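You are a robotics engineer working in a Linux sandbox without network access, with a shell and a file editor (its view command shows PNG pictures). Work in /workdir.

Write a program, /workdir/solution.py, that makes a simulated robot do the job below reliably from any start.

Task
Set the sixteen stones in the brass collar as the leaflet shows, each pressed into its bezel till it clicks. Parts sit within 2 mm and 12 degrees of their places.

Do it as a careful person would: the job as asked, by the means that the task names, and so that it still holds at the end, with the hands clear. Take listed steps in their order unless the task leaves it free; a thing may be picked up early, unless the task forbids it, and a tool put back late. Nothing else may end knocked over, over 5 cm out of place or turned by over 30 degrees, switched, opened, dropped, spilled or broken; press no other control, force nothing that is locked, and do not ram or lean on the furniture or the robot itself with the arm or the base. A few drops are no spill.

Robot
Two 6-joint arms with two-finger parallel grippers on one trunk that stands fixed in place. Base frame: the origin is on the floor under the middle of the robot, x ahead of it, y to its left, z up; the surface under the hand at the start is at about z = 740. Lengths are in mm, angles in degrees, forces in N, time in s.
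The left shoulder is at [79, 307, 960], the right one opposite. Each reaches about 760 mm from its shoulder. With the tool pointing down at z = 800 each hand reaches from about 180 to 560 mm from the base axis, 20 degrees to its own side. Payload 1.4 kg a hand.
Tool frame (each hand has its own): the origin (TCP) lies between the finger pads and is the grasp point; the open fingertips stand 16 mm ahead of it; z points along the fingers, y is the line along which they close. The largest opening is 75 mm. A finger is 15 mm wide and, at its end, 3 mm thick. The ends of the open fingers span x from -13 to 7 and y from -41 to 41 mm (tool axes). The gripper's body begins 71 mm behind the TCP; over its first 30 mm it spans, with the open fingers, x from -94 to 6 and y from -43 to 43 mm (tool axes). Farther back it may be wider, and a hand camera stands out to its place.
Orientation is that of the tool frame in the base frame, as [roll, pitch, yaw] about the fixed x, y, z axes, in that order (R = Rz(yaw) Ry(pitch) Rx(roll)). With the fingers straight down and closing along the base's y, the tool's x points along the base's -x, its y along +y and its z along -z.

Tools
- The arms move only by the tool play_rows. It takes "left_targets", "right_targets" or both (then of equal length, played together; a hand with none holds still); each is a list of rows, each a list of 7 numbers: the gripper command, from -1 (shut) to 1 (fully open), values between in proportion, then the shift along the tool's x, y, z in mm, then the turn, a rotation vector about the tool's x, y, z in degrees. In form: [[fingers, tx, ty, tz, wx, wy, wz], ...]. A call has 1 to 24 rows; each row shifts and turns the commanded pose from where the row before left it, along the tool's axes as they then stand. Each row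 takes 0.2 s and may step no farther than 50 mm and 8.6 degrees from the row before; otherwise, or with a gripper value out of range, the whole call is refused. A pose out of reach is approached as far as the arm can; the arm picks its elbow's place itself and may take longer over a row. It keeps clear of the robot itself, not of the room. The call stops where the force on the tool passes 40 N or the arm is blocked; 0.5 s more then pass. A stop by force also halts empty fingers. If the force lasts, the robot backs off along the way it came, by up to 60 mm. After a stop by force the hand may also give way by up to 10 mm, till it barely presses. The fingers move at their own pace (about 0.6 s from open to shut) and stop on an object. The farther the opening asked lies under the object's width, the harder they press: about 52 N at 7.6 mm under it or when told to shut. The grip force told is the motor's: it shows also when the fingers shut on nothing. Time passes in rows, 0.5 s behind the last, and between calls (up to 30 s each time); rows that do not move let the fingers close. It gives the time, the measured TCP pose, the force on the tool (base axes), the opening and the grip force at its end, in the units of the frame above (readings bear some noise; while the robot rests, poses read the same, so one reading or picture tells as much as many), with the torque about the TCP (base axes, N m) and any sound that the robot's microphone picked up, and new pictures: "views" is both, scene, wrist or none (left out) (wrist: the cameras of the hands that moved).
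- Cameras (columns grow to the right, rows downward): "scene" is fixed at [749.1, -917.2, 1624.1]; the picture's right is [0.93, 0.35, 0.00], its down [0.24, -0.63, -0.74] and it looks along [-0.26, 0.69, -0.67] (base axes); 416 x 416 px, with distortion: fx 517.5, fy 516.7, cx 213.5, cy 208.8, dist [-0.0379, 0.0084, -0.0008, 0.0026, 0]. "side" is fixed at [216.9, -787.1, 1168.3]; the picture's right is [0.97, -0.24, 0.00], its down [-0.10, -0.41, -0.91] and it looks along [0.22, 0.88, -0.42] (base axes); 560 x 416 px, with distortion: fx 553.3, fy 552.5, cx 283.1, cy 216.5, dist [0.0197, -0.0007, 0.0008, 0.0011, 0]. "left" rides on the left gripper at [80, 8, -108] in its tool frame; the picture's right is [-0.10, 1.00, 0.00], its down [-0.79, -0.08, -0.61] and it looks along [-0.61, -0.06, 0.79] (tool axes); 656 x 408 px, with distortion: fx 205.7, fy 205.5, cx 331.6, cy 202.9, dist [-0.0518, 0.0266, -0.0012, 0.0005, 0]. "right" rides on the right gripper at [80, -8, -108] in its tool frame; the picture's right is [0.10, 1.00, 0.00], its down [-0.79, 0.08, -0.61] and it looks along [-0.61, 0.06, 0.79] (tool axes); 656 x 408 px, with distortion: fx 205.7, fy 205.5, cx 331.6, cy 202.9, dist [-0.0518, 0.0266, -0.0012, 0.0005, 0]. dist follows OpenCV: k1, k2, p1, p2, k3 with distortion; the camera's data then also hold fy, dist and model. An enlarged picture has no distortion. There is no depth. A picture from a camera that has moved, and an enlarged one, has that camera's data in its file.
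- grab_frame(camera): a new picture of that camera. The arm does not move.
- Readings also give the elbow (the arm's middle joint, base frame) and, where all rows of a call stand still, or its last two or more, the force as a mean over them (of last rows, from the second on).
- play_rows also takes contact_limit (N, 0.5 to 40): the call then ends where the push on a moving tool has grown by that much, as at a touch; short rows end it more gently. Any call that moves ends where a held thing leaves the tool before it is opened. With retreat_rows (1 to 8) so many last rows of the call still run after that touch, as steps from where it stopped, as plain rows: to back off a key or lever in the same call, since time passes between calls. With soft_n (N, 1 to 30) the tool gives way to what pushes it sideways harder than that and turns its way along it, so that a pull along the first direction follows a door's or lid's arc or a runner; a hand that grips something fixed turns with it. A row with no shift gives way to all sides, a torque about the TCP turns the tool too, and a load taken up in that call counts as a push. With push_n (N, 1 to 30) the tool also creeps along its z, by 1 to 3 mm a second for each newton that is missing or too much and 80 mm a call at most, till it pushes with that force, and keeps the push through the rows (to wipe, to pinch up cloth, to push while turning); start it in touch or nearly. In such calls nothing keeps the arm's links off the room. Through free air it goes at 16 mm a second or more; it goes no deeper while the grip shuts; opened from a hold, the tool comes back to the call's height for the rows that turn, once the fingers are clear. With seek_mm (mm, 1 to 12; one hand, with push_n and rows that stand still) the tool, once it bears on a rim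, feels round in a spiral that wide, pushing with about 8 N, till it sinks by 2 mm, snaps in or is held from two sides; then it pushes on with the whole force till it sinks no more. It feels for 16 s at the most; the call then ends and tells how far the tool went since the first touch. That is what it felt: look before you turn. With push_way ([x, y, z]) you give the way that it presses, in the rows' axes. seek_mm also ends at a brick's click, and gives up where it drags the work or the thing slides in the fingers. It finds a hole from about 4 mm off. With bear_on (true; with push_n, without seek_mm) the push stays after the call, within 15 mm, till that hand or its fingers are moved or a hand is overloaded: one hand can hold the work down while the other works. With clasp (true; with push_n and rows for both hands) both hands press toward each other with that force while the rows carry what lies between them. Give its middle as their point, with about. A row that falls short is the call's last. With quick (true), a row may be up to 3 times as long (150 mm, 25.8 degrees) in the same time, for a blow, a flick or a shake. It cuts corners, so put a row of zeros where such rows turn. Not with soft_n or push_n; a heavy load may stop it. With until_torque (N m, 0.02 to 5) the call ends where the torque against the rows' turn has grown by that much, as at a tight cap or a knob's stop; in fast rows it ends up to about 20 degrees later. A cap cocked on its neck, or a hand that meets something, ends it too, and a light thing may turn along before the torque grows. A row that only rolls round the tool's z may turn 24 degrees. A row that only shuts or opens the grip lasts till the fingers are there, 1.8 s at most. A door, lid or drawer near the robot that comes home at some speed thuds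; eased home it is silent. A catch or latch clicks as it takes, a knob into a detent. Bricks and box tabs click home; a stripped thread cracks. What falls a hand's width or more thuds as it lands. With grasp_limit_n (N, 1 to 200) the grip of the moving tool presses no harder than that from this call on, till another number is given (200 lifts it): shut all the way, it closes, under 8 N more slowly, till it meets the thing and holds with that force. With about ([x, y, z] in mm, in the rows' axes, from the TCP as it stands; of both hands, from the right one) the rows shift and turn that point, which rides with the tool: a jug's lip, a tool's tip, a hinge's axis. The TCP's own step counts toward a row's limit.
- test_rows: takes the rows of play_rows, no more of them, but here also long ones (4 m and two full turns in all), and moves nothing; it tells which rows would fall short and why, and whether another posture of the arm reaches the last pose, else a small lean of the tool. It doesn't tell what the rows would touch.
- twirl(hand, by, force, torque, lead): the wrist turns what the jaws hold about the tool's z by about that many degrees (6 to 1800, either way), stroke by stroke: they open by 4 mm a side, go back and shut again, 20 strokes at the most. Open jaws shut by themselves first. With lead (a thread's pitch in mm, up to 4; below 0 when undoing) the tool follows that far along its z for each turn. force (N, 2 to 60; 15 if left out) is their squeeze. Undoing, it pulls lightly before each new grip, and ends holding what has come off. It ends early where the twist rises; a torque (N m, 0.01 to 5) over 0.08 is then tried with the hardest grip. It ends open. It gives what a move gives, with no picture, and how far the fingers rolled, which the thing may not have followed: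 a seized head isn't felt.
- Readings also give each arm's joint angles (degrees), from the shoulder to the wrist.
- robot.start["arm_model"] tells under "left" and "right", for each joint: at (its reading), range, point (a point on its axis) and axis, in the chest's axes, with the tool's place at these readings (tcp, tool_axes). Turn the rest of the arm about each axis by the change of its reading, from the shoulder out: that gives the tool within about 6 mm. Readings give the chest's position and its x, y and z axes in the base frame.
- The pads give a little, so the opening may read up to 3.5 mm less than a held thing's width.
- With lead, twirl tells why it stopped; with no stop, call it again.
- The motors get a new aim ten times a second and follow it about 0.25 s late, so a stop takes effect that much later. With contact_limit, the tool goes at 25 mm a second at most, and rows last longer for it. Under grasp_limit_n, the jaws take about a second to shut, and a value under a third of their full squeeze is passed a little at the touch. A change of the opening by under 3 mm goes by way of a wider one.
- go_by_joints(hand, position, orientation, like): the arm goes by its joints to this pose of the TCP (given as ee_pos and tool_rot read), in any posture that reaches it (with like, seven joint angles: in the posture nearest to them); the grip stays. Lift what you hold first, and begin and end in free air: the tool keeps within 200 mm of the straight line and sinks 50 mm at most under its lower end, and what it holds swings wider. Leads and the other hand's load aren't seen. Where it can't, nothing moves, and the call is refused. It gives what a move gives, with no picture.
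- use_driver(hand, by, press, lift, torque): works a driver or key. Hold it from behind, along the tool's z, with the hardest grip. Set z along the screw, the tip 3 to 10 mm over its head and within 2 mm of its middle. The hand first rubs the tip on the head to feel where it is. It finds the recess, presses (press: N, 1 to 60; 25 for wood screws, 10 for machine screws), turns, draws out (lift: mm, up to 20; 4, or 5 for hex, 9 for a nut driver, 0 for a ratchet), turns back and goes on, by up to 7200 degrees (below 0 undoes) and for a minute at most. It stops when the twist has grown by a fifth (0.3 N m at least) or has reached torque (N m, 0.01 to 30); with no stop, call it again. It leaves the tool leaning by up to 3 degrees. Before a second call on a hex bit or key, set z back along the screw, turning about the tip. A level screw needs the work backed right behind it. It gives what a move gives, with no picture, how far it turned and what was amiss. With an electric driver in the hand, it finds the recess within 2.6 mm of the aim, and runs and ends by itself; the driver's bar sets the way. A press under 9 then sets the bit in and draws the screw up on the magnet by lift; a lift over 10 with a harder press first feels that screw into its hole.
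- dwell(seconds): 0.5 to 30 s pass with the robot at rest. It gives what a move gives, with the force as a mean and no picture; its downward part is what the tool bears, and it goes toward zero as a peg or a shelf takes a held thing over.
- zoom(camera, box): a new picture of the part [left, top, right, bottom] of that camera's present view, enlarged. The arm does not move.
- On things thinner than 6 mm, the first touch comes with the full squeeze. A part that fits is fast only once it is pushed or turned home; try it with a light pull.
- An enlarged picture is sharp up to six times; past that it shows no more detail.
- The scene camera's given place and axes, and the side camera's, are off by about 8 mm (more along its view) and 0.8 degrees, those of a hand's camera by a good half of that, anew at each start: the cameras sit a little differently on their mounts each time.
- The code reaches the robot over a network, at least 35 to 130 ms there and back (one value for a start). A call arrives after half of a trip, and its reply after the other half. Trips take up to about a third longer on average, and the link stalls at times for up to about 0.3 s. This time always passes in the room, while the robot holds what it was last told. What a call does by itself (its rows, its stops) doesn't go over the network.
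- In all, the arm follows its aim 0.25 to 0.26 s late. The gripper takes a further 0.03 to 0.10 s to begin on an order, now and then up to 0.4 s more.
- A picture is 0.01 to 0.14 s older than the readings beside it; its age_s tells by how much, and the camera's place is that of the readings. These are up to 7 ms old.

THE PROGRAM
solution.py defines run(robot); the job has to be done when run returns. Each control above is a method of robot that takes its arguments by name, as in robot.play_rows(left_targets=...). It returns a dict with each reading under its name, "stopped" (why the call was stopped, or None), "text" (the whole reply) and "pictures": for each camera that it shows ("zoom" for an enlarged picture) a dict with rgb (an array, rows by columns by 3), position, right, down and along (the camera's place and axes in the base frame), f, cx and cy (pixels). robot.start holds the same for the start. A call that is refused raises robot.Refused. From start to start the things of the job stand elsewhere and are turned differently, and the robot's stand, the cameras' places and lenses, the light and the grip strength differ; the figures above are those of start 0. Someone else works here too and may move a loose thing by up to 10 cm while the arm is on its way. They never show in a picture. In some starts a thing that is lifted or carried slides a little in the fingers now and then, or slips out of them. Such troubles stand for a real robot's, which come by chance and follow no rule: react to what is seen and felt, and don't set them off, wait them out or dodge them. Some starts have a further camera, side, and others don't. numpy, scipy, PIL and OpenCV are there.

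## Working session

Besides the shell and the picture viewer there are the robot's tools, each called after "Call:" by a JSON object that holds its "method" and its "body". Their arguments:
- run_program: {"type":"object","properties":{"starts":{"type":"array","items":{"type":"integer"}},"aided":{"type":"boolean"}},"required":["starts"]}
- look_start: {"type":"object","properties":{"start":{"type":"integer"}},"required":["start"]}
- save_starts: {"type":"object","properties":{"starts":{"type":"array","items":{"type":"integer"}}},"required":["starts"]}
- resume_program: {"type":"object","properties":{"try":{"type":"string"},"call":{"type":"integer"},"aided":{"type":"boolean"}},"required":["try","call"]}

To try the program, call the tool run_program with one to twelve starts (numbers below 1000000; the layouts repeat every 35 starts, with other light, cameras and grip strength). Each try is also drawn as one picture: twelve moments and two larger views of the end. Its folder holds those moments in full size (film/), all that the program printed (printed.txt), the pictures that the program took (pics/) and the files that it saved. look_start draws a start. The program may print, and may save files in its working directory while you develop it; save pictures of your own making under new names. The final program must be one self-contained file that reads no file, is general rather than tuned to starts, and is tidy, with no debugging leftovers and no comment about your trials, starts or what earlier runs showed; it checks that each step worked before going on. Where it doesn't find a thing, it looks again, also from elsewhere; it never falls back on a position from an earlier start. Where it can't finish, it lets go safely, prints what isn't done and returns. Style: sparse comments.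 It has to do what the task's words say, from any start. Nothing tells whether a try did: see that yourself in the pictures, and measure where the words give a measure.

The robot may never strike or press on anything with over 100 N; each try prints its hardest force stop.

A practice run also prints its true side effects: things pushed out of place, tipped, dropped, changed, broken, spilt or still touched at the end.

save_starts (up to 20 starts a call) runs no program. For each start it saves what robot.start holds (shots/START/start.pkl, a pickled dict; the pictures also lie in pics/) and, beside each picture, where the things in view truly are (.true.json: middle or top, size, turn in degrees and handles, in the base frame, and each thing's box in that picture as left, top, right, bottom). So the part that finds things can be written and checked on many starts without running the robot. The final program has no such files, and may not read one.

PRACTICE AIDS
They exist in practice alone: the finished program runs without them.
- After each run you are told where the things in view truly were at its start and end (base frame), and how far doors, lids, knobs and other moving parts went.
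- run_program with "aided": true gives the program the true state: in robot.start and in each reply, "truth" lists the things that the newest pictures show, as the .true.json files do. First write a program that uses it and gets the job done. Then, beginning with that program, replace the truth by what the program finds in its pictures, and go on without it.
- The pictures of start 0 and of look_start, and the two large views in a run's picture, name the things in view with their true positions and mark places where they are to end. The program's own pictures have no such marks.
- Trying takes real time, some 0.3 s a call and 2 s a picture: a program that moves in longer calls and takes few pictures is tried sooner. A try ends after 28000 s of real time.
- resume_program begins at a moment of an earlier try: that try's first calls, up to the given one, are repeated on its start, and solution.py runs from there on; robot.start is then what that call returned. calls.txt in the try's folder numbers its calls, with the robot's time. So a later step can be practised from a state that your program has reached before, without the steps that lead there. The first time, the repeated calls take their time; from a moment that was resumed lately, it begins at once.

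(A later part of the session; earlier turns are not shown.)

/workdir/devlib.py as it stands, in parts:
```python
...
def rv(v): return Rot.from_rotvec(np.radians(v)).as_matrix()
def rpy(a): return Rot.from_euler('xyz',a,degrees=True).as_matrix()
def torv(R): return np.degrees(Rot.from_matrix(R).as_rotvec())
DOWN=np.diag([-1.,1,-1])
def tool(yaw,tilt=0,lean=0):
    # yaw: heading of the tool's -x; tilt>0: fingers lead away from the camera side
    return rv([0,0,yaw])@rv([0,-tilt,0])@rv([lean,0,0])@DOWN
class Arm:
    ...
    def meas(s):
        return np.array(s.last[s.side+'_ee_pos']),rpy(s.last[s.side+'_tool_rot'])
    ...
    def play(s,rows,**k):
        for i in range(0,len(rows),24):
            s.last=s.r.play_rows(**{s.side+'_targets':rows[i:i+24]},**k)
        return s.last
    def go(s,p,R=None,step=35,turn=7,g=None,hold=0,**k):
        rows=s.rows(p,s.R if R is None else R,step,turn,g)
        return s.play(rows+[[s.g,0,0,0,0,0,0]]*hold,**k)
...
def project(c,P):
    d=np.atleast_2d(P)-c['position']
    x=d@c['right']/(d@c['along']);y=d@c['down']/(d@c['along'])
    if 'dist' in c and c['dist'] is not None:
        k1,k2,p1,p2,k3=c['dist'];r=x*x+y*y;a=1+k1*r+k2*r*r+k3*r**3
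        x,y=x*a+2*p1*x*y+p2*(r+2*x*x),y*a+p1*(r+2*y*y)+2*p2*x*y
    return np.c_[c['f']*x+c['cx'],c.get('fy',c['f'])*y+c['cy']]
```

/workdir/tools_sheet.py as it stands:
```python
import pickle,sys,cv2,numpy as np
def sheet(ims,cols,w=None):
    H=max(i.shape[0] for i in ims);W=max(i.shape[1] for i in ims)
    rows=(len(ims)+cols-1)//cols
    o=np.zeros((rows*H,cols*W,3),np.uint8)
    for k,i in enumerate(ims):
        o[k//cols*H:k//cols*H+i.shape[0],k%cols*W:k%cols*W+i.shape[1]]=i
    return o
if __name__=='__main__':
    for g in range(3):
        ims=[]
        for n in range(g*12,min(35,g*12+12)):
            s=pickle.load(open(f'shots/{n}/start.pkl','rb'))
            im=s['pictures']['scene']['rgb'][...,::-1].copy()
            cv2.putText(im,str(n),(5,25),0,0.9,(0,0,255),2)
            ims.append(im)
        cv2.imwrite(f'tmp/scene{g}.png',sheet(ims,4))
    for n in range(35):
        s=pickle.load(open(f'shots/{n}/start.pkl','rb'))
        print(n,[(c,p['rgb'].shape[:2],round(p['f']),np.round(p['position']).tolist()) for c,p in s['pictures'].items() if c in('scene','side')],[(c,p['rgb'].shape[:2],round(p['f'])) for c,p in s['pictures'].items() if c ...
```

View /workdir/tmp/a.png

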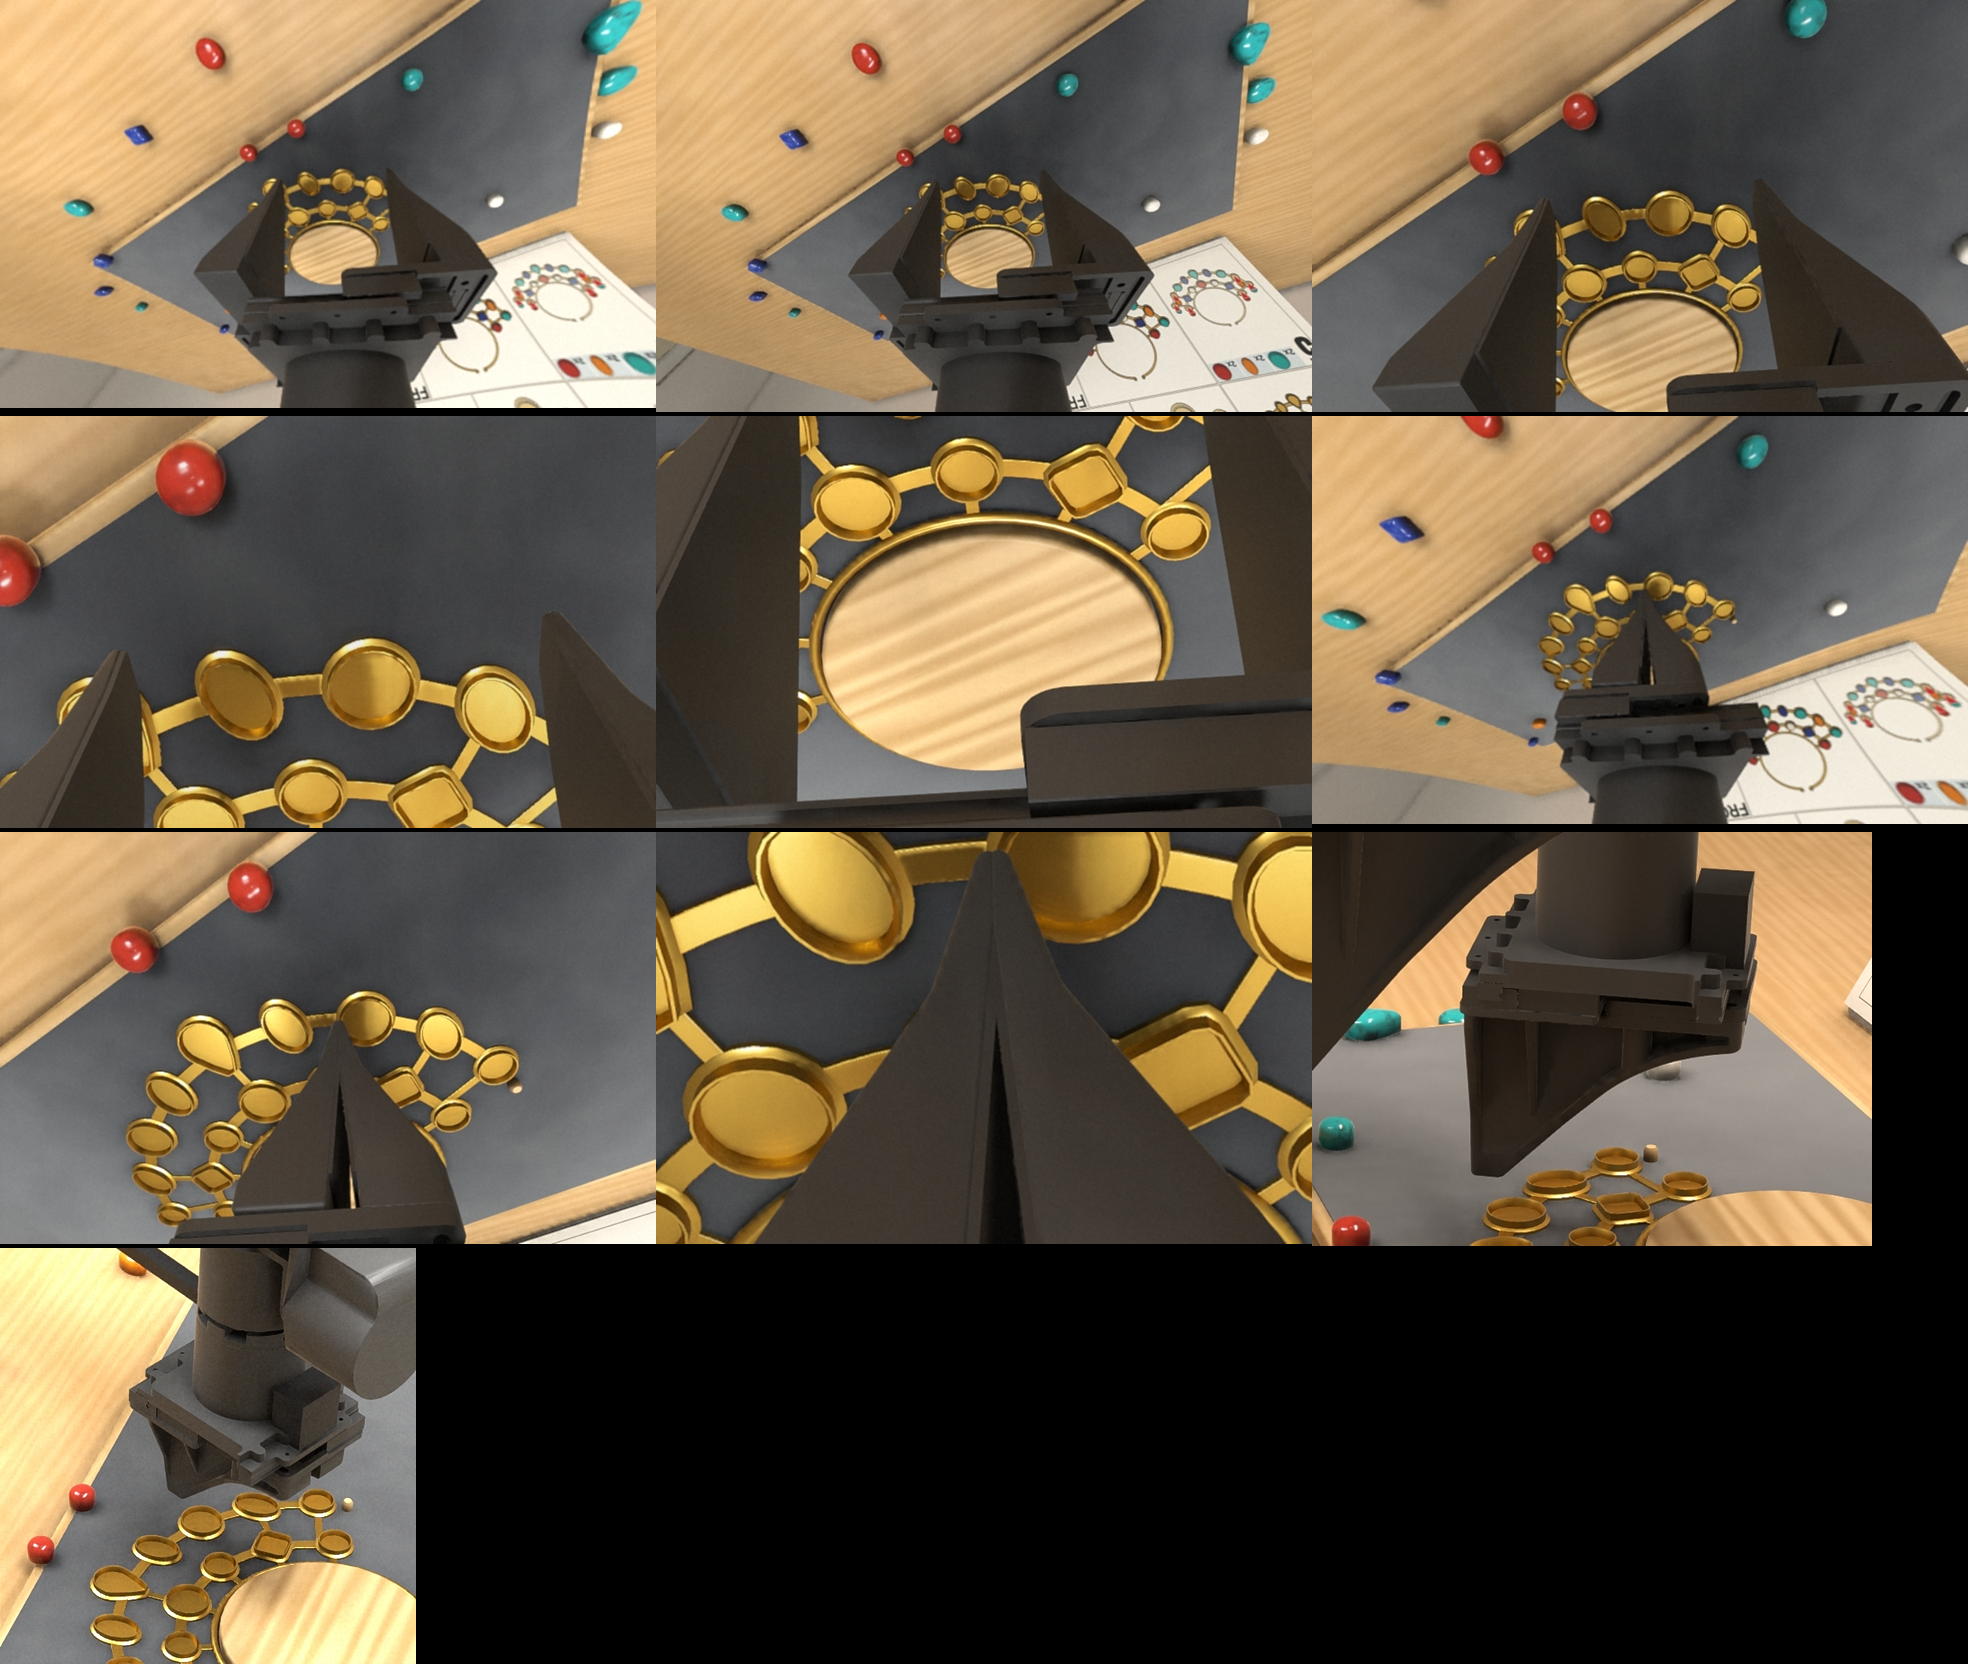

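```bash
cd /workdir; tail -12 runs/005_start0/printed.txt | grep '^c' | cut -c1-200; cat >> devlib.py <<'E'

BASE={'left':np.array([60.,300,960]),'right':np.array([60.,-300,960])}
def ik(side,p,R):
    # returns (margin, angles): spare reach in mm, [base, shoulder, elbow, pitch, yaw, roll]
    W=np.array(p)-R@[44.0,0,166.0]-BASE[side]
    a=np.arctan2(W[1],W[0]);Q=rv([0,0,-np.degrees(a)])@R
    z=Q[:,2];pitch=np.arctan2(z[0],-z[2]);yaw=np.arcsin(z[1])
    Q0=rv([0,-np.degrees(pitch),0])@rv([np.degrees(yaw),0,0])@DOWN
    M=Q0.T@Q;roll=np.arctan2(M[1,0],M[0,0])
    r=np.hypot(W[0],W[1])-20-74.1*np.sin(pitch);h=W[2]+74.1*np.cos(pitch)
    d=np.hypot(r,h);L1,L2=264.0,252.2
    bend=np.arccos(np.clip((d*d-L1*L1-L2*L2)/(2*L1*L2),-1,1))
    sh=np.arctan2(r,h)-np.arctan2(L2*np.sin(bend),L1+L2*np.cos(bend))
    q=np.degrees([a,sh,bend,np.pi-pitch-sh-bend,yaw,roll])+[0,0,13.75,-13.75,0,0]
    return L1+L2-d,q
def ok(side,p,R,spare=12):
    m,q=ik(side,p,R)
    return m>spare and abs(q[3])<85 and abs(q[5])<114 and q[2]<165
def smooth(s,p,R=None,speed=30,turn=7,g=None,hold=2,**k):
    R=s.R if R is None else R
    p0,R0=s.p.copy(),s.R.copy();w=torv(R0.T@R);d=np.array(p)-p0
    n=int(np.ceil(1.57*max(np.linalg.norm(d)/speed,np.linalg.norm(w)/turn)))+2
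    rows=[]
    for t in (1-np.cos(np.pi*np.arange(1,n+1)/n))/2:
        rows+=s.rows(p0+t*d,R0@rv(t*w),50,8.5,g)
    return s.play(rows+[[s.g,0,0,0,0,0,0]]*hold,**k)
Arm.smooth=smooth
def zoom_at(robot,side,u,v,z):
    w,h=656/z,408/z
    l=int(np.clip(u-w/2,0,656-w));t=int(np.clip(v-h/2,0,408-h))
    return robot.zoom(camera=side,box=[l,t,int(l+w),int(t+h)])
E
python3 -c "
from devlib import *
s=pickle.load(open('shots/0/start.pkl','rb'))
for a in ('left','right'):
    print(ik(a,s[a+'_ee_pos'],rpy(s[a+'_tool_rot'])),s[a+'_joint angles'])
print(ik('left',[470,60,830],tool(-30,0)),ik('left',[480,40,830],tool(-30,-15)),ik('left',[512.7,36.5,831.8],tool(-30,10.7)))
for rel in (0,45,90,110):
  for tilt in (-45,-30,-15,0,10,20,30,45,60):
    o=[r for r in range(150,800,5) if ok('left',[60+r,300,770],tool(rel,tilt))]
    print(rel,tilt,(o[0],o[-1]) if o else None,end=' | ')
  print()
"

```

```text
c t 50.1 p [512.7  36.5 831.8] err [32.7 -3.5  1.8] rerr [-12.9 -22.2   0.2] F [-4.7, 3.9, -2.0] gap 0.0 q [30.2, 74.7, 0.0, 18.4, 76.2, 90.0, 0.4] None
(np.float64(147.45232046307353), array([ 21.02546534,   5.97385919, 102.59936909,  71.52740205,
         0.57434449,  21.02626997])) [-21.0, 5.9, 0.0, 102.6, 71.6, 90.6, -21.0]
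(np.float64(124.09819547445602), array([15.15402041, 11.9981267 , 94.91902172, 73.03056845,  0.19304529,
       15.15410849])) [15.2, 12.0, 0.0, 94.9, 73.0, 89.8, 15.1]
(np.float64(5.12165195331562), array([-30.31415334,  69.66543347,  29.90986221,  80.42470432,
         0.        ,  -0.31415334])) (np.float64(-69.40655681320686), array([-31.49998423,  81.10663719,  13.75      , 100.13845434,
        -0.38818311,  -1.44889568])) (np.float64(0.547989202634426), array([-3.01974298e+01,  7.44310317e+01,  1.90319786e+01,  7.58370518e+01,
        3.66560594e-02, -1.93997110e-01]))
0 -45 (150, 265) | 0 -30 (150, 345) | 0 -15 (150, 415) | 0 0 (150, 475) | 0 10 (150, 515) | 0 20 (180, 560) | 0 30 (225, 600) | 0 45 (290, 660) | 0 60 (335, 705) | 
45 -45 (150, 315) | 45 -30 (150, 390) | 45 -15 (150, 440) | 45 0 (150, 485) | 45 10 (150, 520) | 45 20 (165, 550) | 45 30 (195, 575) | 45 45 (225, 620) | 45 60 (250, 655) | 
90 -45 (150, 475) | 90 -30 (150, 495) | 90 -15 (150, 510) | 90 0 (150, 515) | 90 10 (150, 520) | 90 20 (150, 520) | 90 30 (150, 515) | 90 45 (275, 500) | 90 60 None | 
110 -45 (150, 560) | 110 -30 (150, 555) | 110 -15 (150, 550) | 110 0 (150, 535) | 110 10 (150, 520) | 110 20 (305, 505) | 110 30 None | 110 45 None | 110 60 None | 
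```

```bash
cd /workdir; mkdir -p data; cat > solution.py <<'E'
import sys; sys.path.insert(0,'/workdir')
from devlib import *
import json
def run(robot):
    A={s:Arm(robot,s) for s in('left','right')}
    log=[]
    def snap(a,P,z,tag):
        p,R=a.meas()
        c=dict(robot.start['pictures'][a.side]);p0=np.array(robot.start[a.side+'_ee_pos']);R0=rpy(robot.start[a.side+'_tool_rot'])
        T=R@R0.T;c['position']=p+T@(c['position']-p0)
        for k in('right','down','along'):c[k]=T@c[k]
        u,v=project(c,P)[0]
        r=zoom_at(robot,a.side,u,v,z)
        log.append(dict(tag=tag,side=a.side,pic=r['pictures']['zoom'],read={k:v for k,v in a.last.items() if k not in('pictures','truth')},truth=r.get('truth'),cmd=(a.p,a.R)))
    st=robot.start['truth']
    park={'left':[280,380,900],'right':[280,-380,900]}
    for s,a in A.items(): a.smooth(park[s],tool(0))
    for s,a in A.items():
        for t in st:
            P=np.array(t['centre'])
            if 'stone' not in t['name'] or (P[1]>0)!=(s=='left'): continue
            d=P-BASE[s];az=np.degrees(np.arctan2(d[1],d[0]))
            for rel in ((0,80) if t['tilt'] else (0,)):
                for tilt in range(0,50,5):
                    R=tool(az+rel,tilt);p=P-R[:,2]*16+[0,0,22]
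                    if ok(s,p,R) and ok(s,p+[0,0,40],R,4): break
                else: continue
                a.smooth(p+[0,0,30],R);a.smooth(p,R,hold=4)
                snap(a,P,5,t);a.go(p+[0,0,30])
        sg=1 if s=='left' else -1
        C=np.array([500,-20,756.])
        for yaw,tilt,off in ((-30,10,[-30,30,50]),(-30,25,[-10,20,25]),(-130,-25,[0,20,70]),(60,-15,[-20,60,60]),(-60,20,[0,60,30])):
            R=tool(yaw*sg,tilt);p=C+np.array(off)*[1,sg,1]
            while not ok(s,p,R): p=p+(BASE[s]-p)*[.02,.02,0]
            a.smooth(p,R,hold=5)
            for t in (0,):
                snap(a,C,2,'collar');snap(a,C+[0,40,0],4,'collar');snap(a,C+[0,-40,0],4,'collar')
        a.smooth(park[s],tool(0))
    pickle.dump(log,open('/workdir/data/look24.pkl','wb'))
E
```

```text
(no output)
```

Call:
{"method": "run_program", "body": {"starts": [24], "aided": true}}

```text
start 24: the program ran to its end; ended at 195 s after 135 calls; force stops 0; side effects: none; picture: runs/006_start24/film.png
truly, at the start (base frame, mm): small round red stone middle [368.0, -87.0, 746.0], turned 24.0 degrees; square blue stone middle [381.0, -129.0, 746.0], turned 58.0 degrees; small round white stone middle [689.0, 93.0, 758.0], turned -113.0 degrees; large round red stone middle [422.0, -368.0, 746.0], turned -94.0 degrees; small round white stone middle [361.0, 93.0, 746.0], turned -32.0 degrees; square blue stone middle [631.0, -318.0, 758.0], turned -159.0 degrees; small round red stone middle [451.0, -72.0, 746.0], turned 126.0 degrees; small round teal stone middle [652.0, 300.0, 746.0], turned 17.0 degrees; oval orange stone middle [457.0, 3.0, 747.0], turned 128.0 degrees; large round teal stone middle [554.0, -354.0, 746.0], turned 60.0 degrees;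 oval blue stone middle [313.0, -245.0, 746.0], turned 177.0 degrees; teardrop teal stone middle [299.0, 4.0, 746.0], turned -74.0 degrees; oval blue stone middle [442.0, 62.0, 747.0], turned -12.0 degrees; large round teal stone middle [637.0, 182.0, 758.0], turned -179.0 degrees; oval orange stone middle [665.0, -202.0, 758.0], turned 22.0 degrees; small round teal stone middle [670.0, -250.0, 758.0], turned 46.0 degrees
truly, at the end (base frame, mm): small round red stone middle [368.0, -87.0, 746.0], turned 24.0 degrees; square blue stone middle [381.0, -129.0, 746.0], turned 58.0 degrees; small round white stone middle [689.0, 93.0, 758.0], turned -113.0 degrees; large round red stone middle [422.0, -368.0, 746.0], turned -94.0 degrees; small round white stone middle [361.0, 93.0, 746.0], turned -32.0 degrees; square blue stone middle [631.0, -318.0, 758.0], turned -159.0 degrees; small round red stone middle [451.0, -72.0, 746.0], turned 126.0 degrees; small round teal stone middle [652.0, 300.0, 746.0], turned 17.0 degrees; oval orange stone middle [383.0, -4.0, 747.0], turned 106.0 degrees; large round teal stone middle [554.0, -354.0, 746.0], turned 60.0 degrees; oval blue stone middle [313.0, -245.0, 746.0], turned 177.0 degrees; teardrop teal stone middle [299.0, 4.0, 746.0], turned -74.0 degrees; oval blue stone middle [442.0, 62.0, 747.0], turned -12.0 degrees; large round teal stone middle [637.0, 182.0, 758.0], turned -179.0 degrees; oval orange stone middle [665.0, -202.0, 758.0], turned 22.0 degrees; small round teal stone middle [670.0, -250.0, 758.0], turned 46.0 degrees
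```

```bash
cd /workdir; python3 -c "
import cv2,glob,pickle
from tools_sheet import sheet
L=pickle.load(open('data/look24.pkl','rb'))
ims=[]
for i,l in enumerate(L):
    if l['tag']!='collar':
        im=l['pic']['rgb'][...,::-1].copy();t=l['tag']
        cv2.putText(im,f\"{i} {t['name']} {t['tilt']}\",(5,30),0,0.9,(0,0,255),2)
        ims.append(cv2.resize(im,None,fx=.6,fy=.6,interpolation=cv2.INTER_AREA))
cv2.imwrite('tmp/a.png',sheet(ims,4))
ims=[]
for i,l in enumerate(L):
    if l['tag']=='collar':
        im=l['pic']['rgb'][...,::-1].copy()
        cv2.putText(im,f\"{i}\",(5,30),0,0.9,(0,0,255),2)
        ims.append(cv2.resize(im,None,fx=.45,fy=.45,interpolation=cv2.INTER_AREA))
cv2.imwrite('tmp/b.png',sheet(ims,6))
"
```

```text
(no output)
```

View /workdir/tmp/a.png

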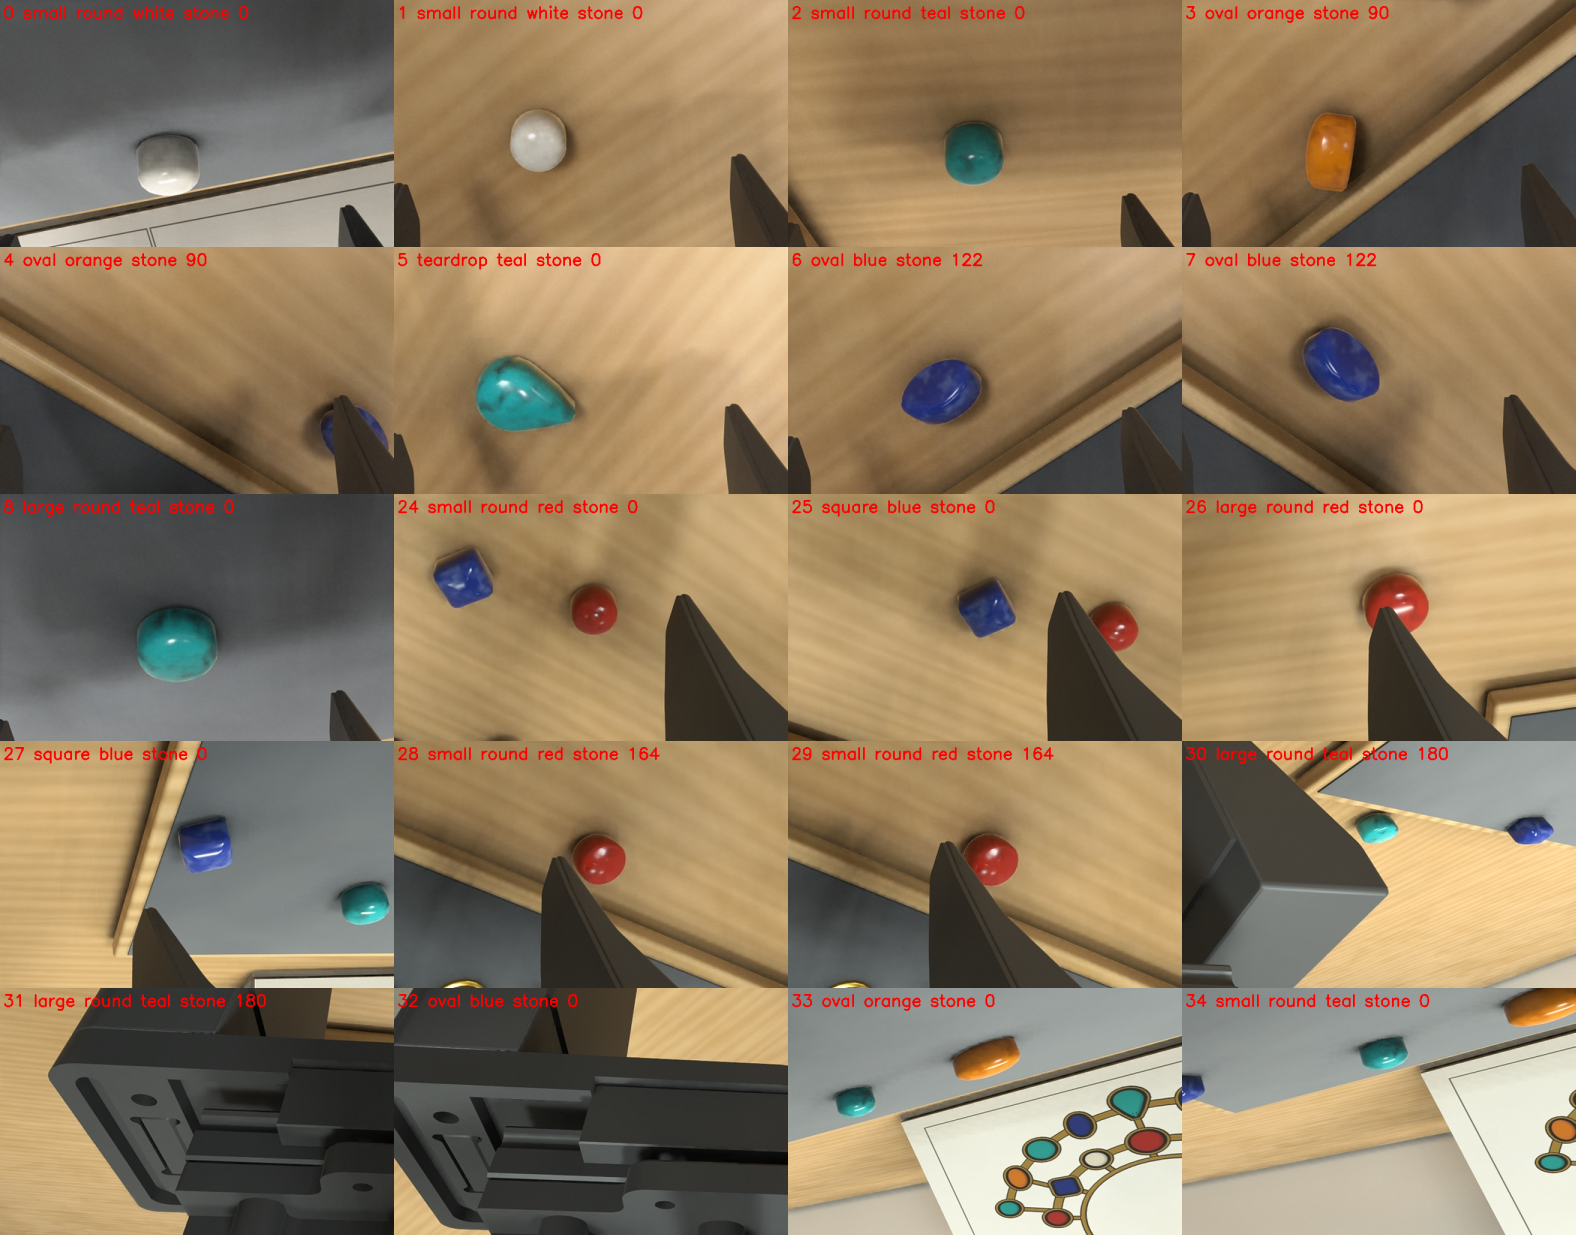

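View /workdir/tmp/b.png

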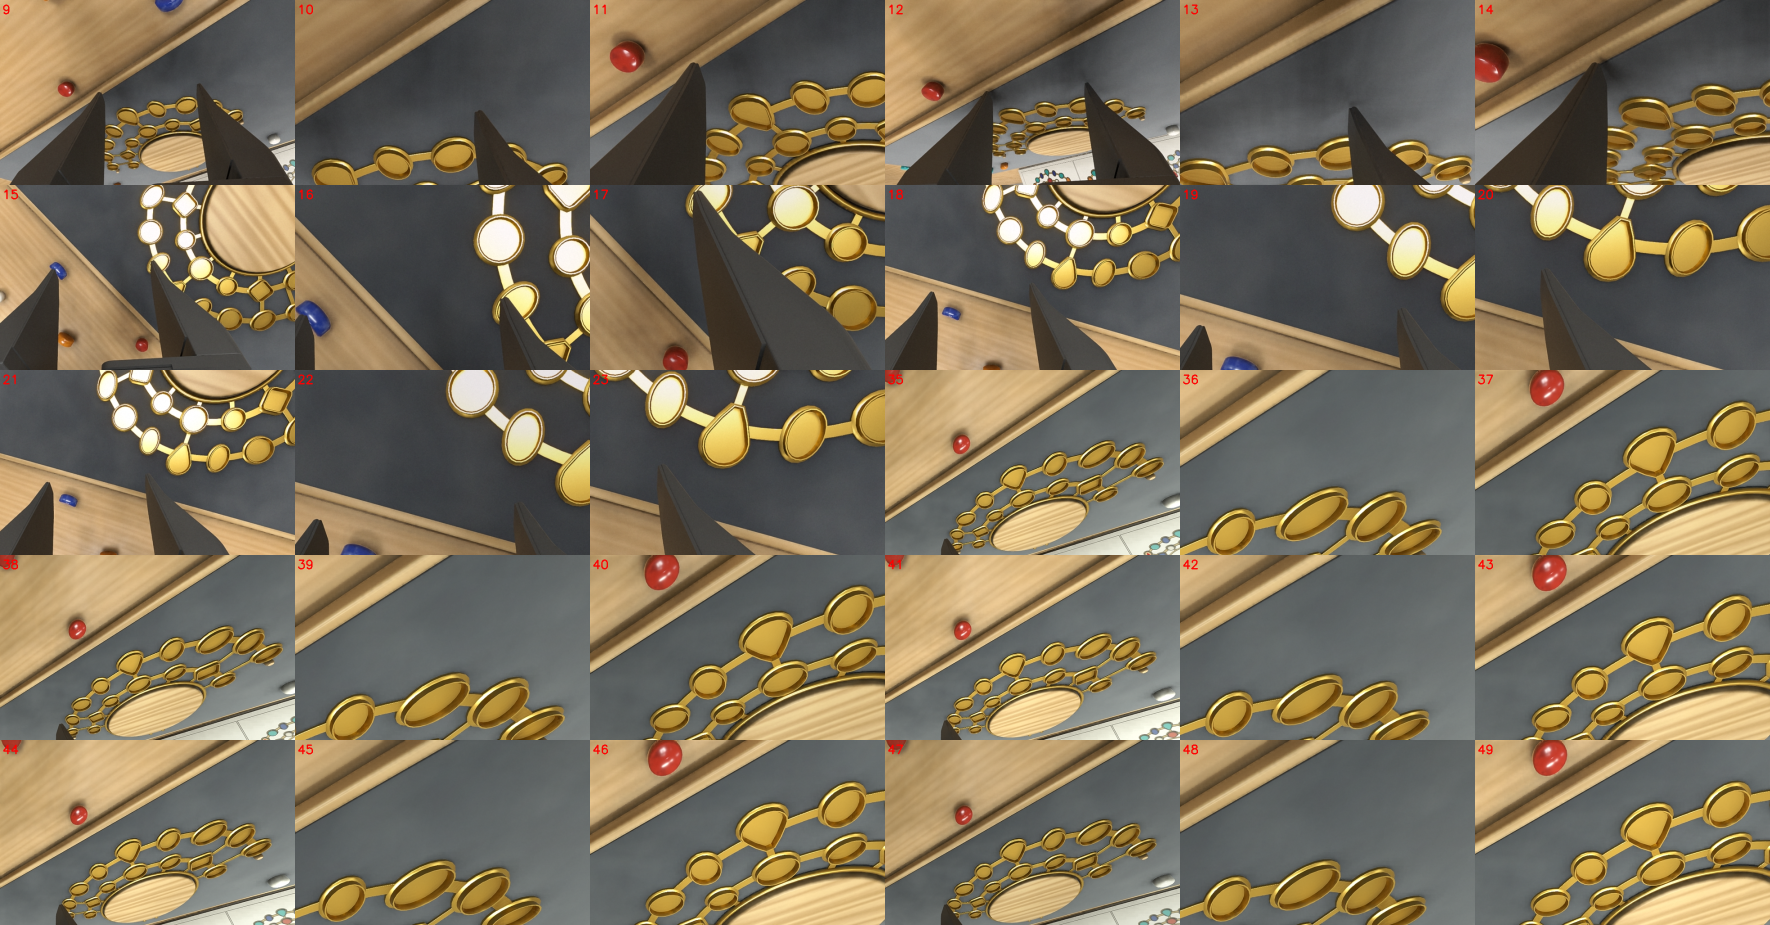

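```bash
cd /workdir; python3 -c "
from devlib import *
L=pickle.load(open('data/look24.pkl','rb'))
for i,l in enumerate(L):
    if l['tag']=='collar' and i%3 and i<24 or (i>35 and i%3!=2): continue
    r=l['read'];s=l['side'];p=np.array(r[s+'_ee_pos']);R=rpy(r[s+'_tool_rot'])
    print(i,s,r['time'],np.round(p-l['cmd'][0],1),np.round(torv(R@l['cmd'][1].T),1),r[s+'_joint angles'],r['stopped'],[x for x in r['text'].split('\n') if not x.startswith(('left_','right_','chest','time')) and 'allow' not in x])
"; sed -n '60,110p' runs/006_start24/calls.txt | tr '\n' ';' | sed 's/play_rows/p/g'
```

```text
0 left 15.0 [ 0.5 -0.4  4.2] [-0.3 -0.1  0.1] [18.2, 69.1, 0.0, 48.0, 17.7, 89.9, 0.2] None []
1 left 22.8 [ 1.9 -0.6  3. ] [-0.1 -0.4  0. ] [34.5, 41.2, 0.0, 93.8, 44.5, 90.1, 0.0] None []
2 left 31.1 [ 0.  -1.3  4.6] [ 0.1 -0.4 -0.3] [0.2, 63.4, 0.0, 54.7, 31.5, 90.0, -0.2] None []
3 left 39.3 [1.8 0.3 4.4] [ 0.  -0.8  0.1] [36.8, 68.3, 0.0, 41.2, 65.0, 90.5, 0.1] None []
4 left 47.4 [-0.5 -0.2  3.9] [-0.1 -0.4 -0.2] [32.0, 63.5, 0.0, 51.4, 64.8, 90.1, 74.9] None []
5 left 57.0 [ 1.1 -1.9  3.5] [-0.2 -0.1  0.3] [51.1, 44.3, 0.0, 88.1, 47.4, 90.0, 0.2] None []
6 left 63.2 [ 1.9 -1.6  3.9] [-0.2 -0.3 -0.2] [32.0, 60.6, 0.0, 56.9, 62.2, 90.0, -0.1] None []
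7 left 71.3 [ 0.9 -2.6  4.2] [-0.1 -0.4 -0.6] [26.8, 51.4, 0.0, 74.4, 53.7, 90.1, 74.3] None []
8 left 78.8 [ 1.5 -2.   4.4] [ 0.1 -0.1  0.3] [11.8, 62.4, 0.0, 53.7, 33.8, 90.3, 0.4] None []
9 left 84.2 [ 3.2 -0.8  2.8] [-0.2 -0.5  0. ] [35.1, 62.5, 0.0, 47.8, 59.2, 91.0, 5.0] None []
12 left 87.3 [-1.3 -0.7 -3.4] [0.1 0.5 0. ] [35.3, 53.8, 0.0, 73.7, 28.0, 92.0, 4.9] None []
15 left 95.1 [-1.2  1.3 -3.9] [0.4 0.5 0.3] [46.6, 69.1, 0.0, 40.7, 74.1, 114.7, -82.4] None []
18 left 99.4 [ -1.2 -25.5   4.8] [ -6.3 -10.5 138.5] [45.8, 48.8, 0.0, 79.8, 43.5, 112.9, -117.4] None ['left hand out of reach, approached as far as the arm can: row 1 (row 1: joint 6 at its end (1 is at the shoulder); short by 1.0 mm and 6.0 degrees)']
21 left 102.2 [-24.9 -28.8  38.1] [ 48.1 -13.6 -97.7] [46.3, 48.8, 0.0, 78.8, 45.3, 112.9, -117.7] None ['left hand out of reach, approached as far as the arm can: row 1 (row 1: joint 6 at its end (1 is at the shoulder); short by 1.0 mm and 3.0 degrees)']
24 right 112.5 [-13.1 -41.2  16.3] [ 0.4 -0.1 -5.1] [30.0, 34.9, 0.0, 101.3, 43.4, 89.8, 0.5] None []
25 right 117.5 [-16.6 -43.3  15.6] [ 0.1 -0.2 -5. ] [22.8, 33.1, 0.0, 104.6, 42.1, 90.0, -0.2] None []
26 right 124.5 [-38.4 -47.   16.3] [-0.2 -0.1 -5. ] [-19.0, 35.4, 0.0, 100.5, 43.9, 90.1, -3.4] None []
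27 right 131.2 [-35.1 -65.8  17.2] [-0.1  0.  -5.3] [-9.1, 53.3, 0.0, 66.5, 35.2, 89.3, -1.8] None []
28 right 137.8 [  2.6 -72.3  17.1] [ 0.5 -2.6 -7.7] [21.9, 49.3, 0.0, 75.1, 53.0, 90.7, -0.7] None []
29 right 142.3 [  3.1 -71.9   9.1] [  2.2  -1.7 -87.3] [21.9, 50.4, 0.0, 75.1, 52.0, 90.6, -1.0] None []
30 right 149.7 [-325.2  114.6   26.4] [  1.6  -0.6 -65.3] [10.0, -7.8, 0.0, 153.4, 32.1, 94.3, 81.5] None ["right hand out of reach, approached as far as the arm can: row 1 (row 1: the arm would meet the robot's body; short by 5.0 mm and 0.0 degrees)"]
31 right 157.7 [-326.9  112.4   27.8] [  1.3  -0.7 -66.1] [16.8, 2.0, 0.0, 144.5, 32.2, 89.8, 9.0] None []
32 right 165.0 [-85.5 269.   32.1] [  1.9  -0.5 -65.8] [56.4, 25.2, 0.0, 113.1, 40.1, 90.4, 109.9] None []
33 right 173.2 [-249.8  -67.9   32. ] [  1.8  -0.7 -65.7] [13.7, 17.5, 0.0, 123.8, 23.9, 122.0, 66.6] None []
34 right 178.2 [-296.8  -45.8   29.5] [  1.6  -0.7 -65.6] [11.0, 10.3, 0.0, 134.0, 22.1, 122.5, 68.5] None []
35 right 181.9 [-42.  -87.3  40.9] [ -1.3 -10.  -75.2] [25.7, 30.8, 0.0, 95.1, 47.5, 108.2, 69.9] None ['right hand out of reach, approached as far as the arm can: row 11 (row 11: the arm would meet the other arm; short by 24.0 mm and 3.0 degrees)']
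38 right 183.2 [-61.3 -96.8  64.2] [  0.5   5.6 -75.3] [25.9, 31.2, 0.0, 94.9, 47.5, 108.8, 70.2] None ['right hand out of reach, approached as far as the arm can: row 2 (row 2: the arm would meet the other arm; short by 6.0 mm and 3.0 degrees)']
41 right 187.2 [-71.1 -97.1  18.8] [  44.4  -48.4 -160.6] [25.8, 31.5, 0.0, 94.5, 47.5, 108.3, 67.9] None []
44 right 190.3 [-51.4 -57.8  29. ] [-27.6 -20.7  16.8] [25.7, 31.6, 0.0, 94.2, 47.8, 108.4, 67.5] None ['right hand out of reach, approached as far as the arm can: row 1 (row 1: the arm would meet the other arm; short by 2.0 mm and 6.0 degrees)']
47 right 192.9 [-71.3 -57.8  59. ] [  -1.3    0.5 -103. ] [25.7, 31.6, 0.0, 94.2, 47.8, 108.4, 67.5] None ['right hand out of reach, approached as far as the arm can: row 1 (row 1: the arm would meet the other arm; short by 1.0 mm and 4.0 degrees)']
60 102.2 s p;61 102.3 s zoom;62 102.4 s zoom;63 102.5 s zoom;64 105.5 s p;65 106.7 s p;66 110.3 s p;67 112.5 s p;68 112.5 s zoom;69 113.3 s p;70 115.3 s p;71 117.5 s p;72 117.6 s zoom;73 118.3 s p;74 122.3 s p;75 124.5 s p;76 124.6 s zoom;77 125.4 s p;78 129.0 s p;79 131.2 s p;80 131.2 s zoom;81 132.0 s p;82 135.6 s p;83 137.8 s p;84 137.9 s zoom;85 138.7 s p;86 140.1 s p;87 142.3 s p;88 142.3 s zoom;89 143.1 s p;90 148.1 s p;91 148.9 s p;92 149.7 s p;93 149.8 s zoom;94 150.6 s p;95 155.5 s p;96 157.7 s p;97 157.8 s zoom;98 158.6 s p;99 162.8 s p;100 165.0 s p;101 165.0 s zoom;102 165.8 s p;103 171.0 s p;104 173.2 s p;105 173.3 s zoom;106 174.1 s p;107 176.1 s p;108 178.2 s p;109 178.3 s zoom;110 179.1 s p;
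```

```bash
cd /workdir; cat > solution.py <<'E'
import sys; sys.path.insert(0,'/workdir')
from devlib import *
def run(robot):
    out=[]
    for cam in ('scene','side'):
        c=robot.start['pictures'][cam];H,W=c['rgb'].shape[:2]
        im=c['rgb'].astype(int)
        C={8:[545,100],14:[550,30]}
        key=8 if abs(robot.start['pictures']['scene']['position'][0]-9)<3 else 14
        if (key,cam) not in((8,'side'),(14,'scene')): continue
        for dx in(-70,0,70):
            for dy in(-110,-37,37,110):
                u,v=project(c,[C[key][0]+dx,C[key][1]+dy,752])[0]
                r=robot.zoom(camera=cam,box=[int(u-W/12),int(v-H/12),int(u+W/12),int(v+H/12)])
                out.append(r['pictures']['zoom'])
        pickle.dump(out,open(f'/workdir/data/top{key}.pkl','wb'))
E
```

```text
(no output)
```

Call:
{"method": "run_program", "body": {"starts": [8]}}

```text
start 8: the program ran to its end; ended at 2 s after 12 calls; force stops 0; side effects: none; picture: runs/007_start8/film.png
truly, at the start (base frame, mm): small round red stone middle [543.0, 444.0, 746.0], turned -131.0 degrees; square blue stone middle [385.0, 204.0, 746.0], turned -98.0 degrees; small round white stone middle [344.0, 362.0, 746.0], turned -164.0 degrees; large round red stone middle [461.0, -118.0, 758.0], turned -127.0 degrees; small round white stone middle [412.0, 407.0, 746.0], turned 139.0 degrees; square blue stone middle [298.0, -99.0, 746.0], turned -167.0 degrees; small round red stone middle [578.0, 246.0, 758.0], turned 56.0 degrees; small round teal stone middle [640.0, 363.0, 758.0], turned 121.0 degrees; oval orange stone middle [380.0, 252.0, 746.0], turned -176.0 degrees; large round teal stone middle [408.0, -169.0, 746.0], turned 100.0 degrees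; oval blue stone middle [388.0, 10.0, 746.0], turned -143.0 degrees; teardrop teal stone middle [478.0, 414.0, 746.0], turned -2.0 degrees; oval blue stone middle [609.0, -234.0, 746.0], turned -99.0 degrees; large round teal stone middle [312.0, 143.0, 746.0], turned 68.0 degrees; oval orange stone middle [486.0, -193.0, 751.0], turned -11.0 degrees; small round teal stone middle [546.0, -203.0, 746.0], turned 13.0 degrees
truly, at the end (base frame, mm): small round red stone middle [543.0, 444.0, 746.0], turned -131.0 degrees; square blue stone middle [385.0, 204.0, 746.0], turned -98.0 degrees; small round white stone middle [344.0, 362.0, 746.0], turned -164.0 degrees; large round red stone middle [461.0, -118.0, 758.0], turned -127.0 degrees; small round white stone middle [412.0, 407.0, 746.0], turned 139.0 degrees; square blue stone middle [298.0, -99.0, 746.0], turned -167.0 degrees; small round red stone middle [578.0, 246.0, 758.0], turned 56.0 degrees; small round teal stone middle [640.0, 363.0, 758.0], turned 121.0 degrees; oval orange stone middle [380.0, 252.0, 746.0], turned -176.0 degrees; large round teal stone middle [408.0, -169.0, 746.0], turned 100.0 degrees; oval blue stone middle [388.0, 10.0, 746.0], turned -143.0 degrees; teardrop teal stone middle [478.0, 414.0, 746.0], turned -2.0 degrees; oval blue stone middle [609.0, -234.0, 746.0], turned -99.0 degrees; large round teal stone middle [312.0, 143.0, 746.0], turned 68.0 degrees; oval orange stone middle [486.0, -193.0, 751.0], turned -11.0 degrees; small round teal stone middle [546.0, -203.0, 746.0], turned 13.0 degrees
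```

```bash
cd /workdir; cat > tmp/ortho.py <<'E'
from devlib import *
T=pickle.load(open('data/top8.pkl','rb'))
S=5;x0,y0=420,-60
X,Y=np.meshgrid(x0+np.arange(240*S)/S,y0+np.arange(320*S)/S,indexing='ij')
P=np.c_[X.ravel(),Y.ravel(),np.full(X.size,754.)]
o=np.zeros(X.shape+(3,),np.uint8)
for c in T:
    uv=project(c,P).astype(np.float32).reshape(X.shape+(2,))
    im=cv2.remap(c['rgb'],uv[...,0],uv[...,1],cv2.INTER_CUBIC)
    H,W=c['rgb'].shape[:2]
    m=(uv[...,0]>2)&(uv[...,0]<W-3)&(uv[...,1]>2)&(uv[...,1]<H-3)
    o[m]=im[m]
cv2.imwrite('tmp/ortho.png',o[...,::-1])
E
python3 -c "exec(open('tmp/ortho.py').read())"
```

```text
(no output)
```

View /workdir/tmp/ortho.png

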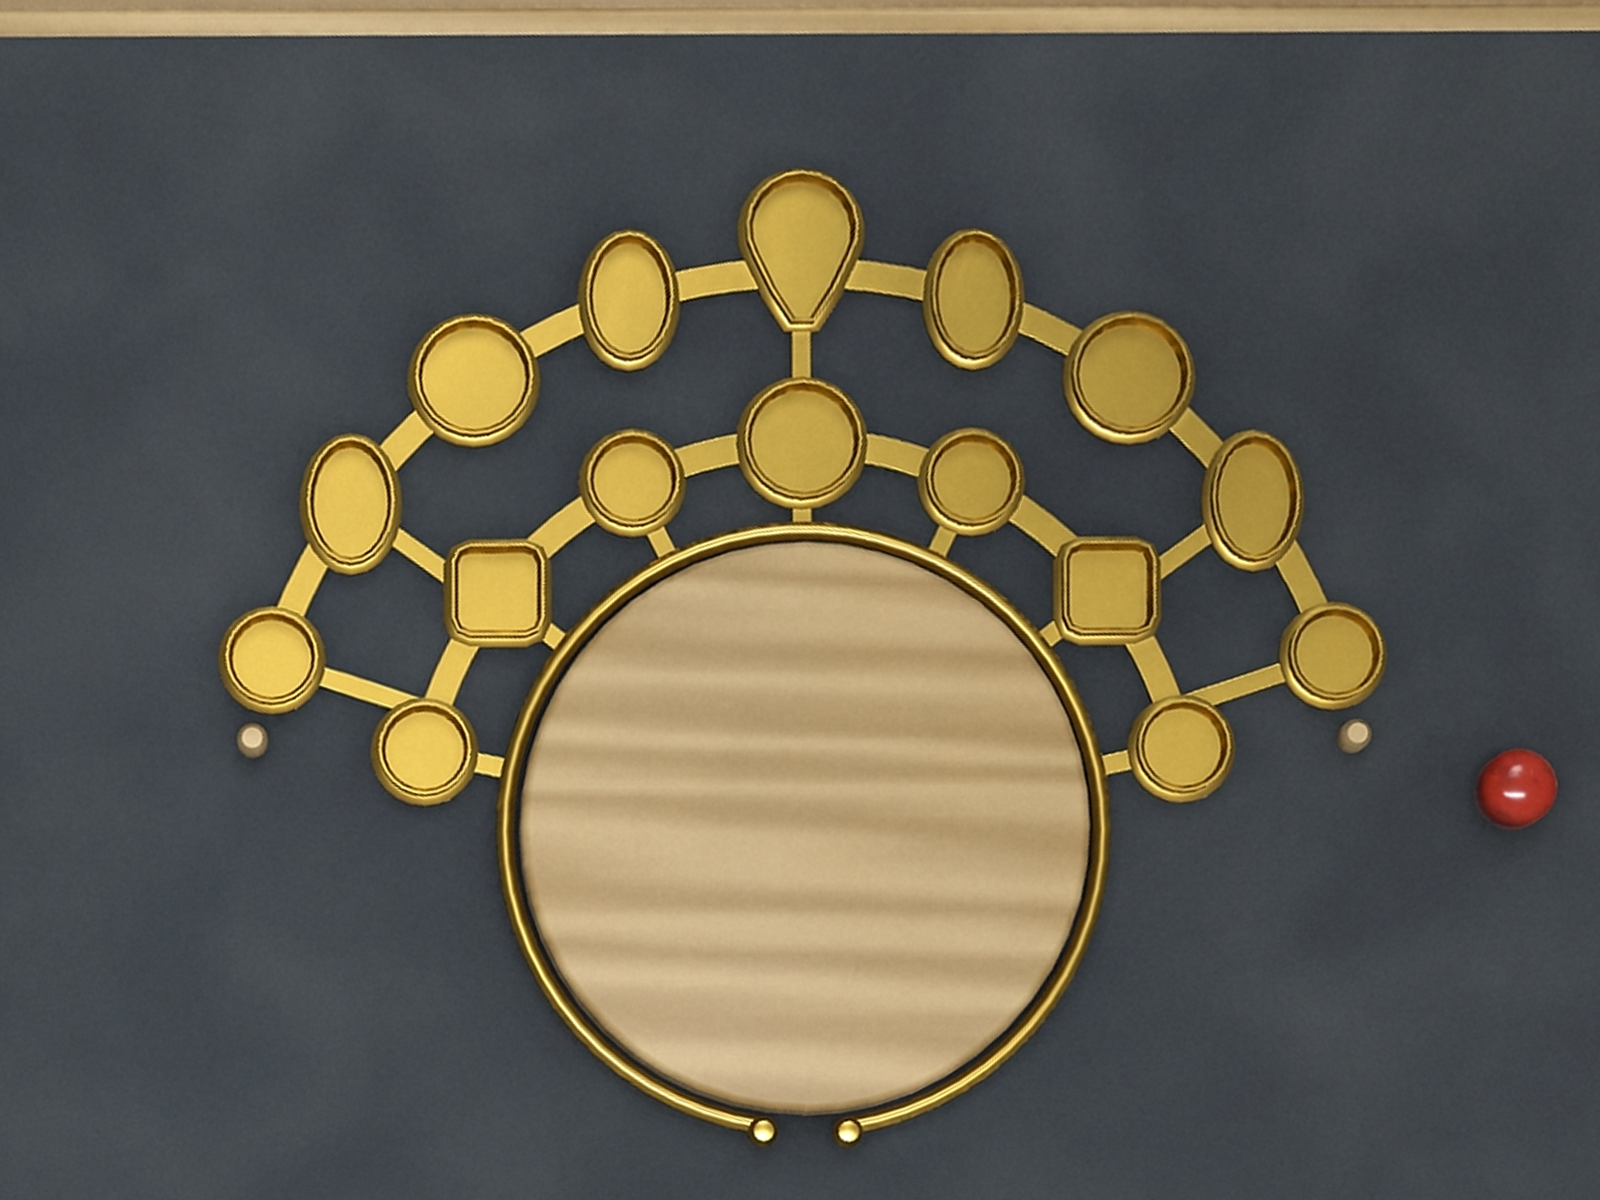

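```bash
cd /workdir; python3 -c "
from devlib import *
from tools_sheet import sheet
L=pickle.load(open('data/look24.pkl','rb'))
def cr(im,x,y,w=160,h=125,s=3): return cv2.resize(im[y:y+h,x:x+w],None,fx=s,fy=s,interpolation=cv2.INTER_CUBIC)
g=lambda i:L[i]['pic']['rgb'][...,::-1]
a=cv2.imread('runs/005_start0/pics/079_zoom.png');b=cv2.imread('runs/005_start0/pics/078_zoom.png')
ims=[cr(g(0),200,210),cr(g(3),170,175,190,148,2.53),cr(g(8),215,180),cr(g(5),125,170,190,148,2.53),cr(a,150,330,120,84,4),cr(a,260,300,120,93,4),cr(g(14),290,190),cr(b,10,190,200,156,2.4),cr(g(27),265,110)]
cv2.imwrite('tmp/a.png',sheet(ims,3))
"
```

```text
(no output)
```

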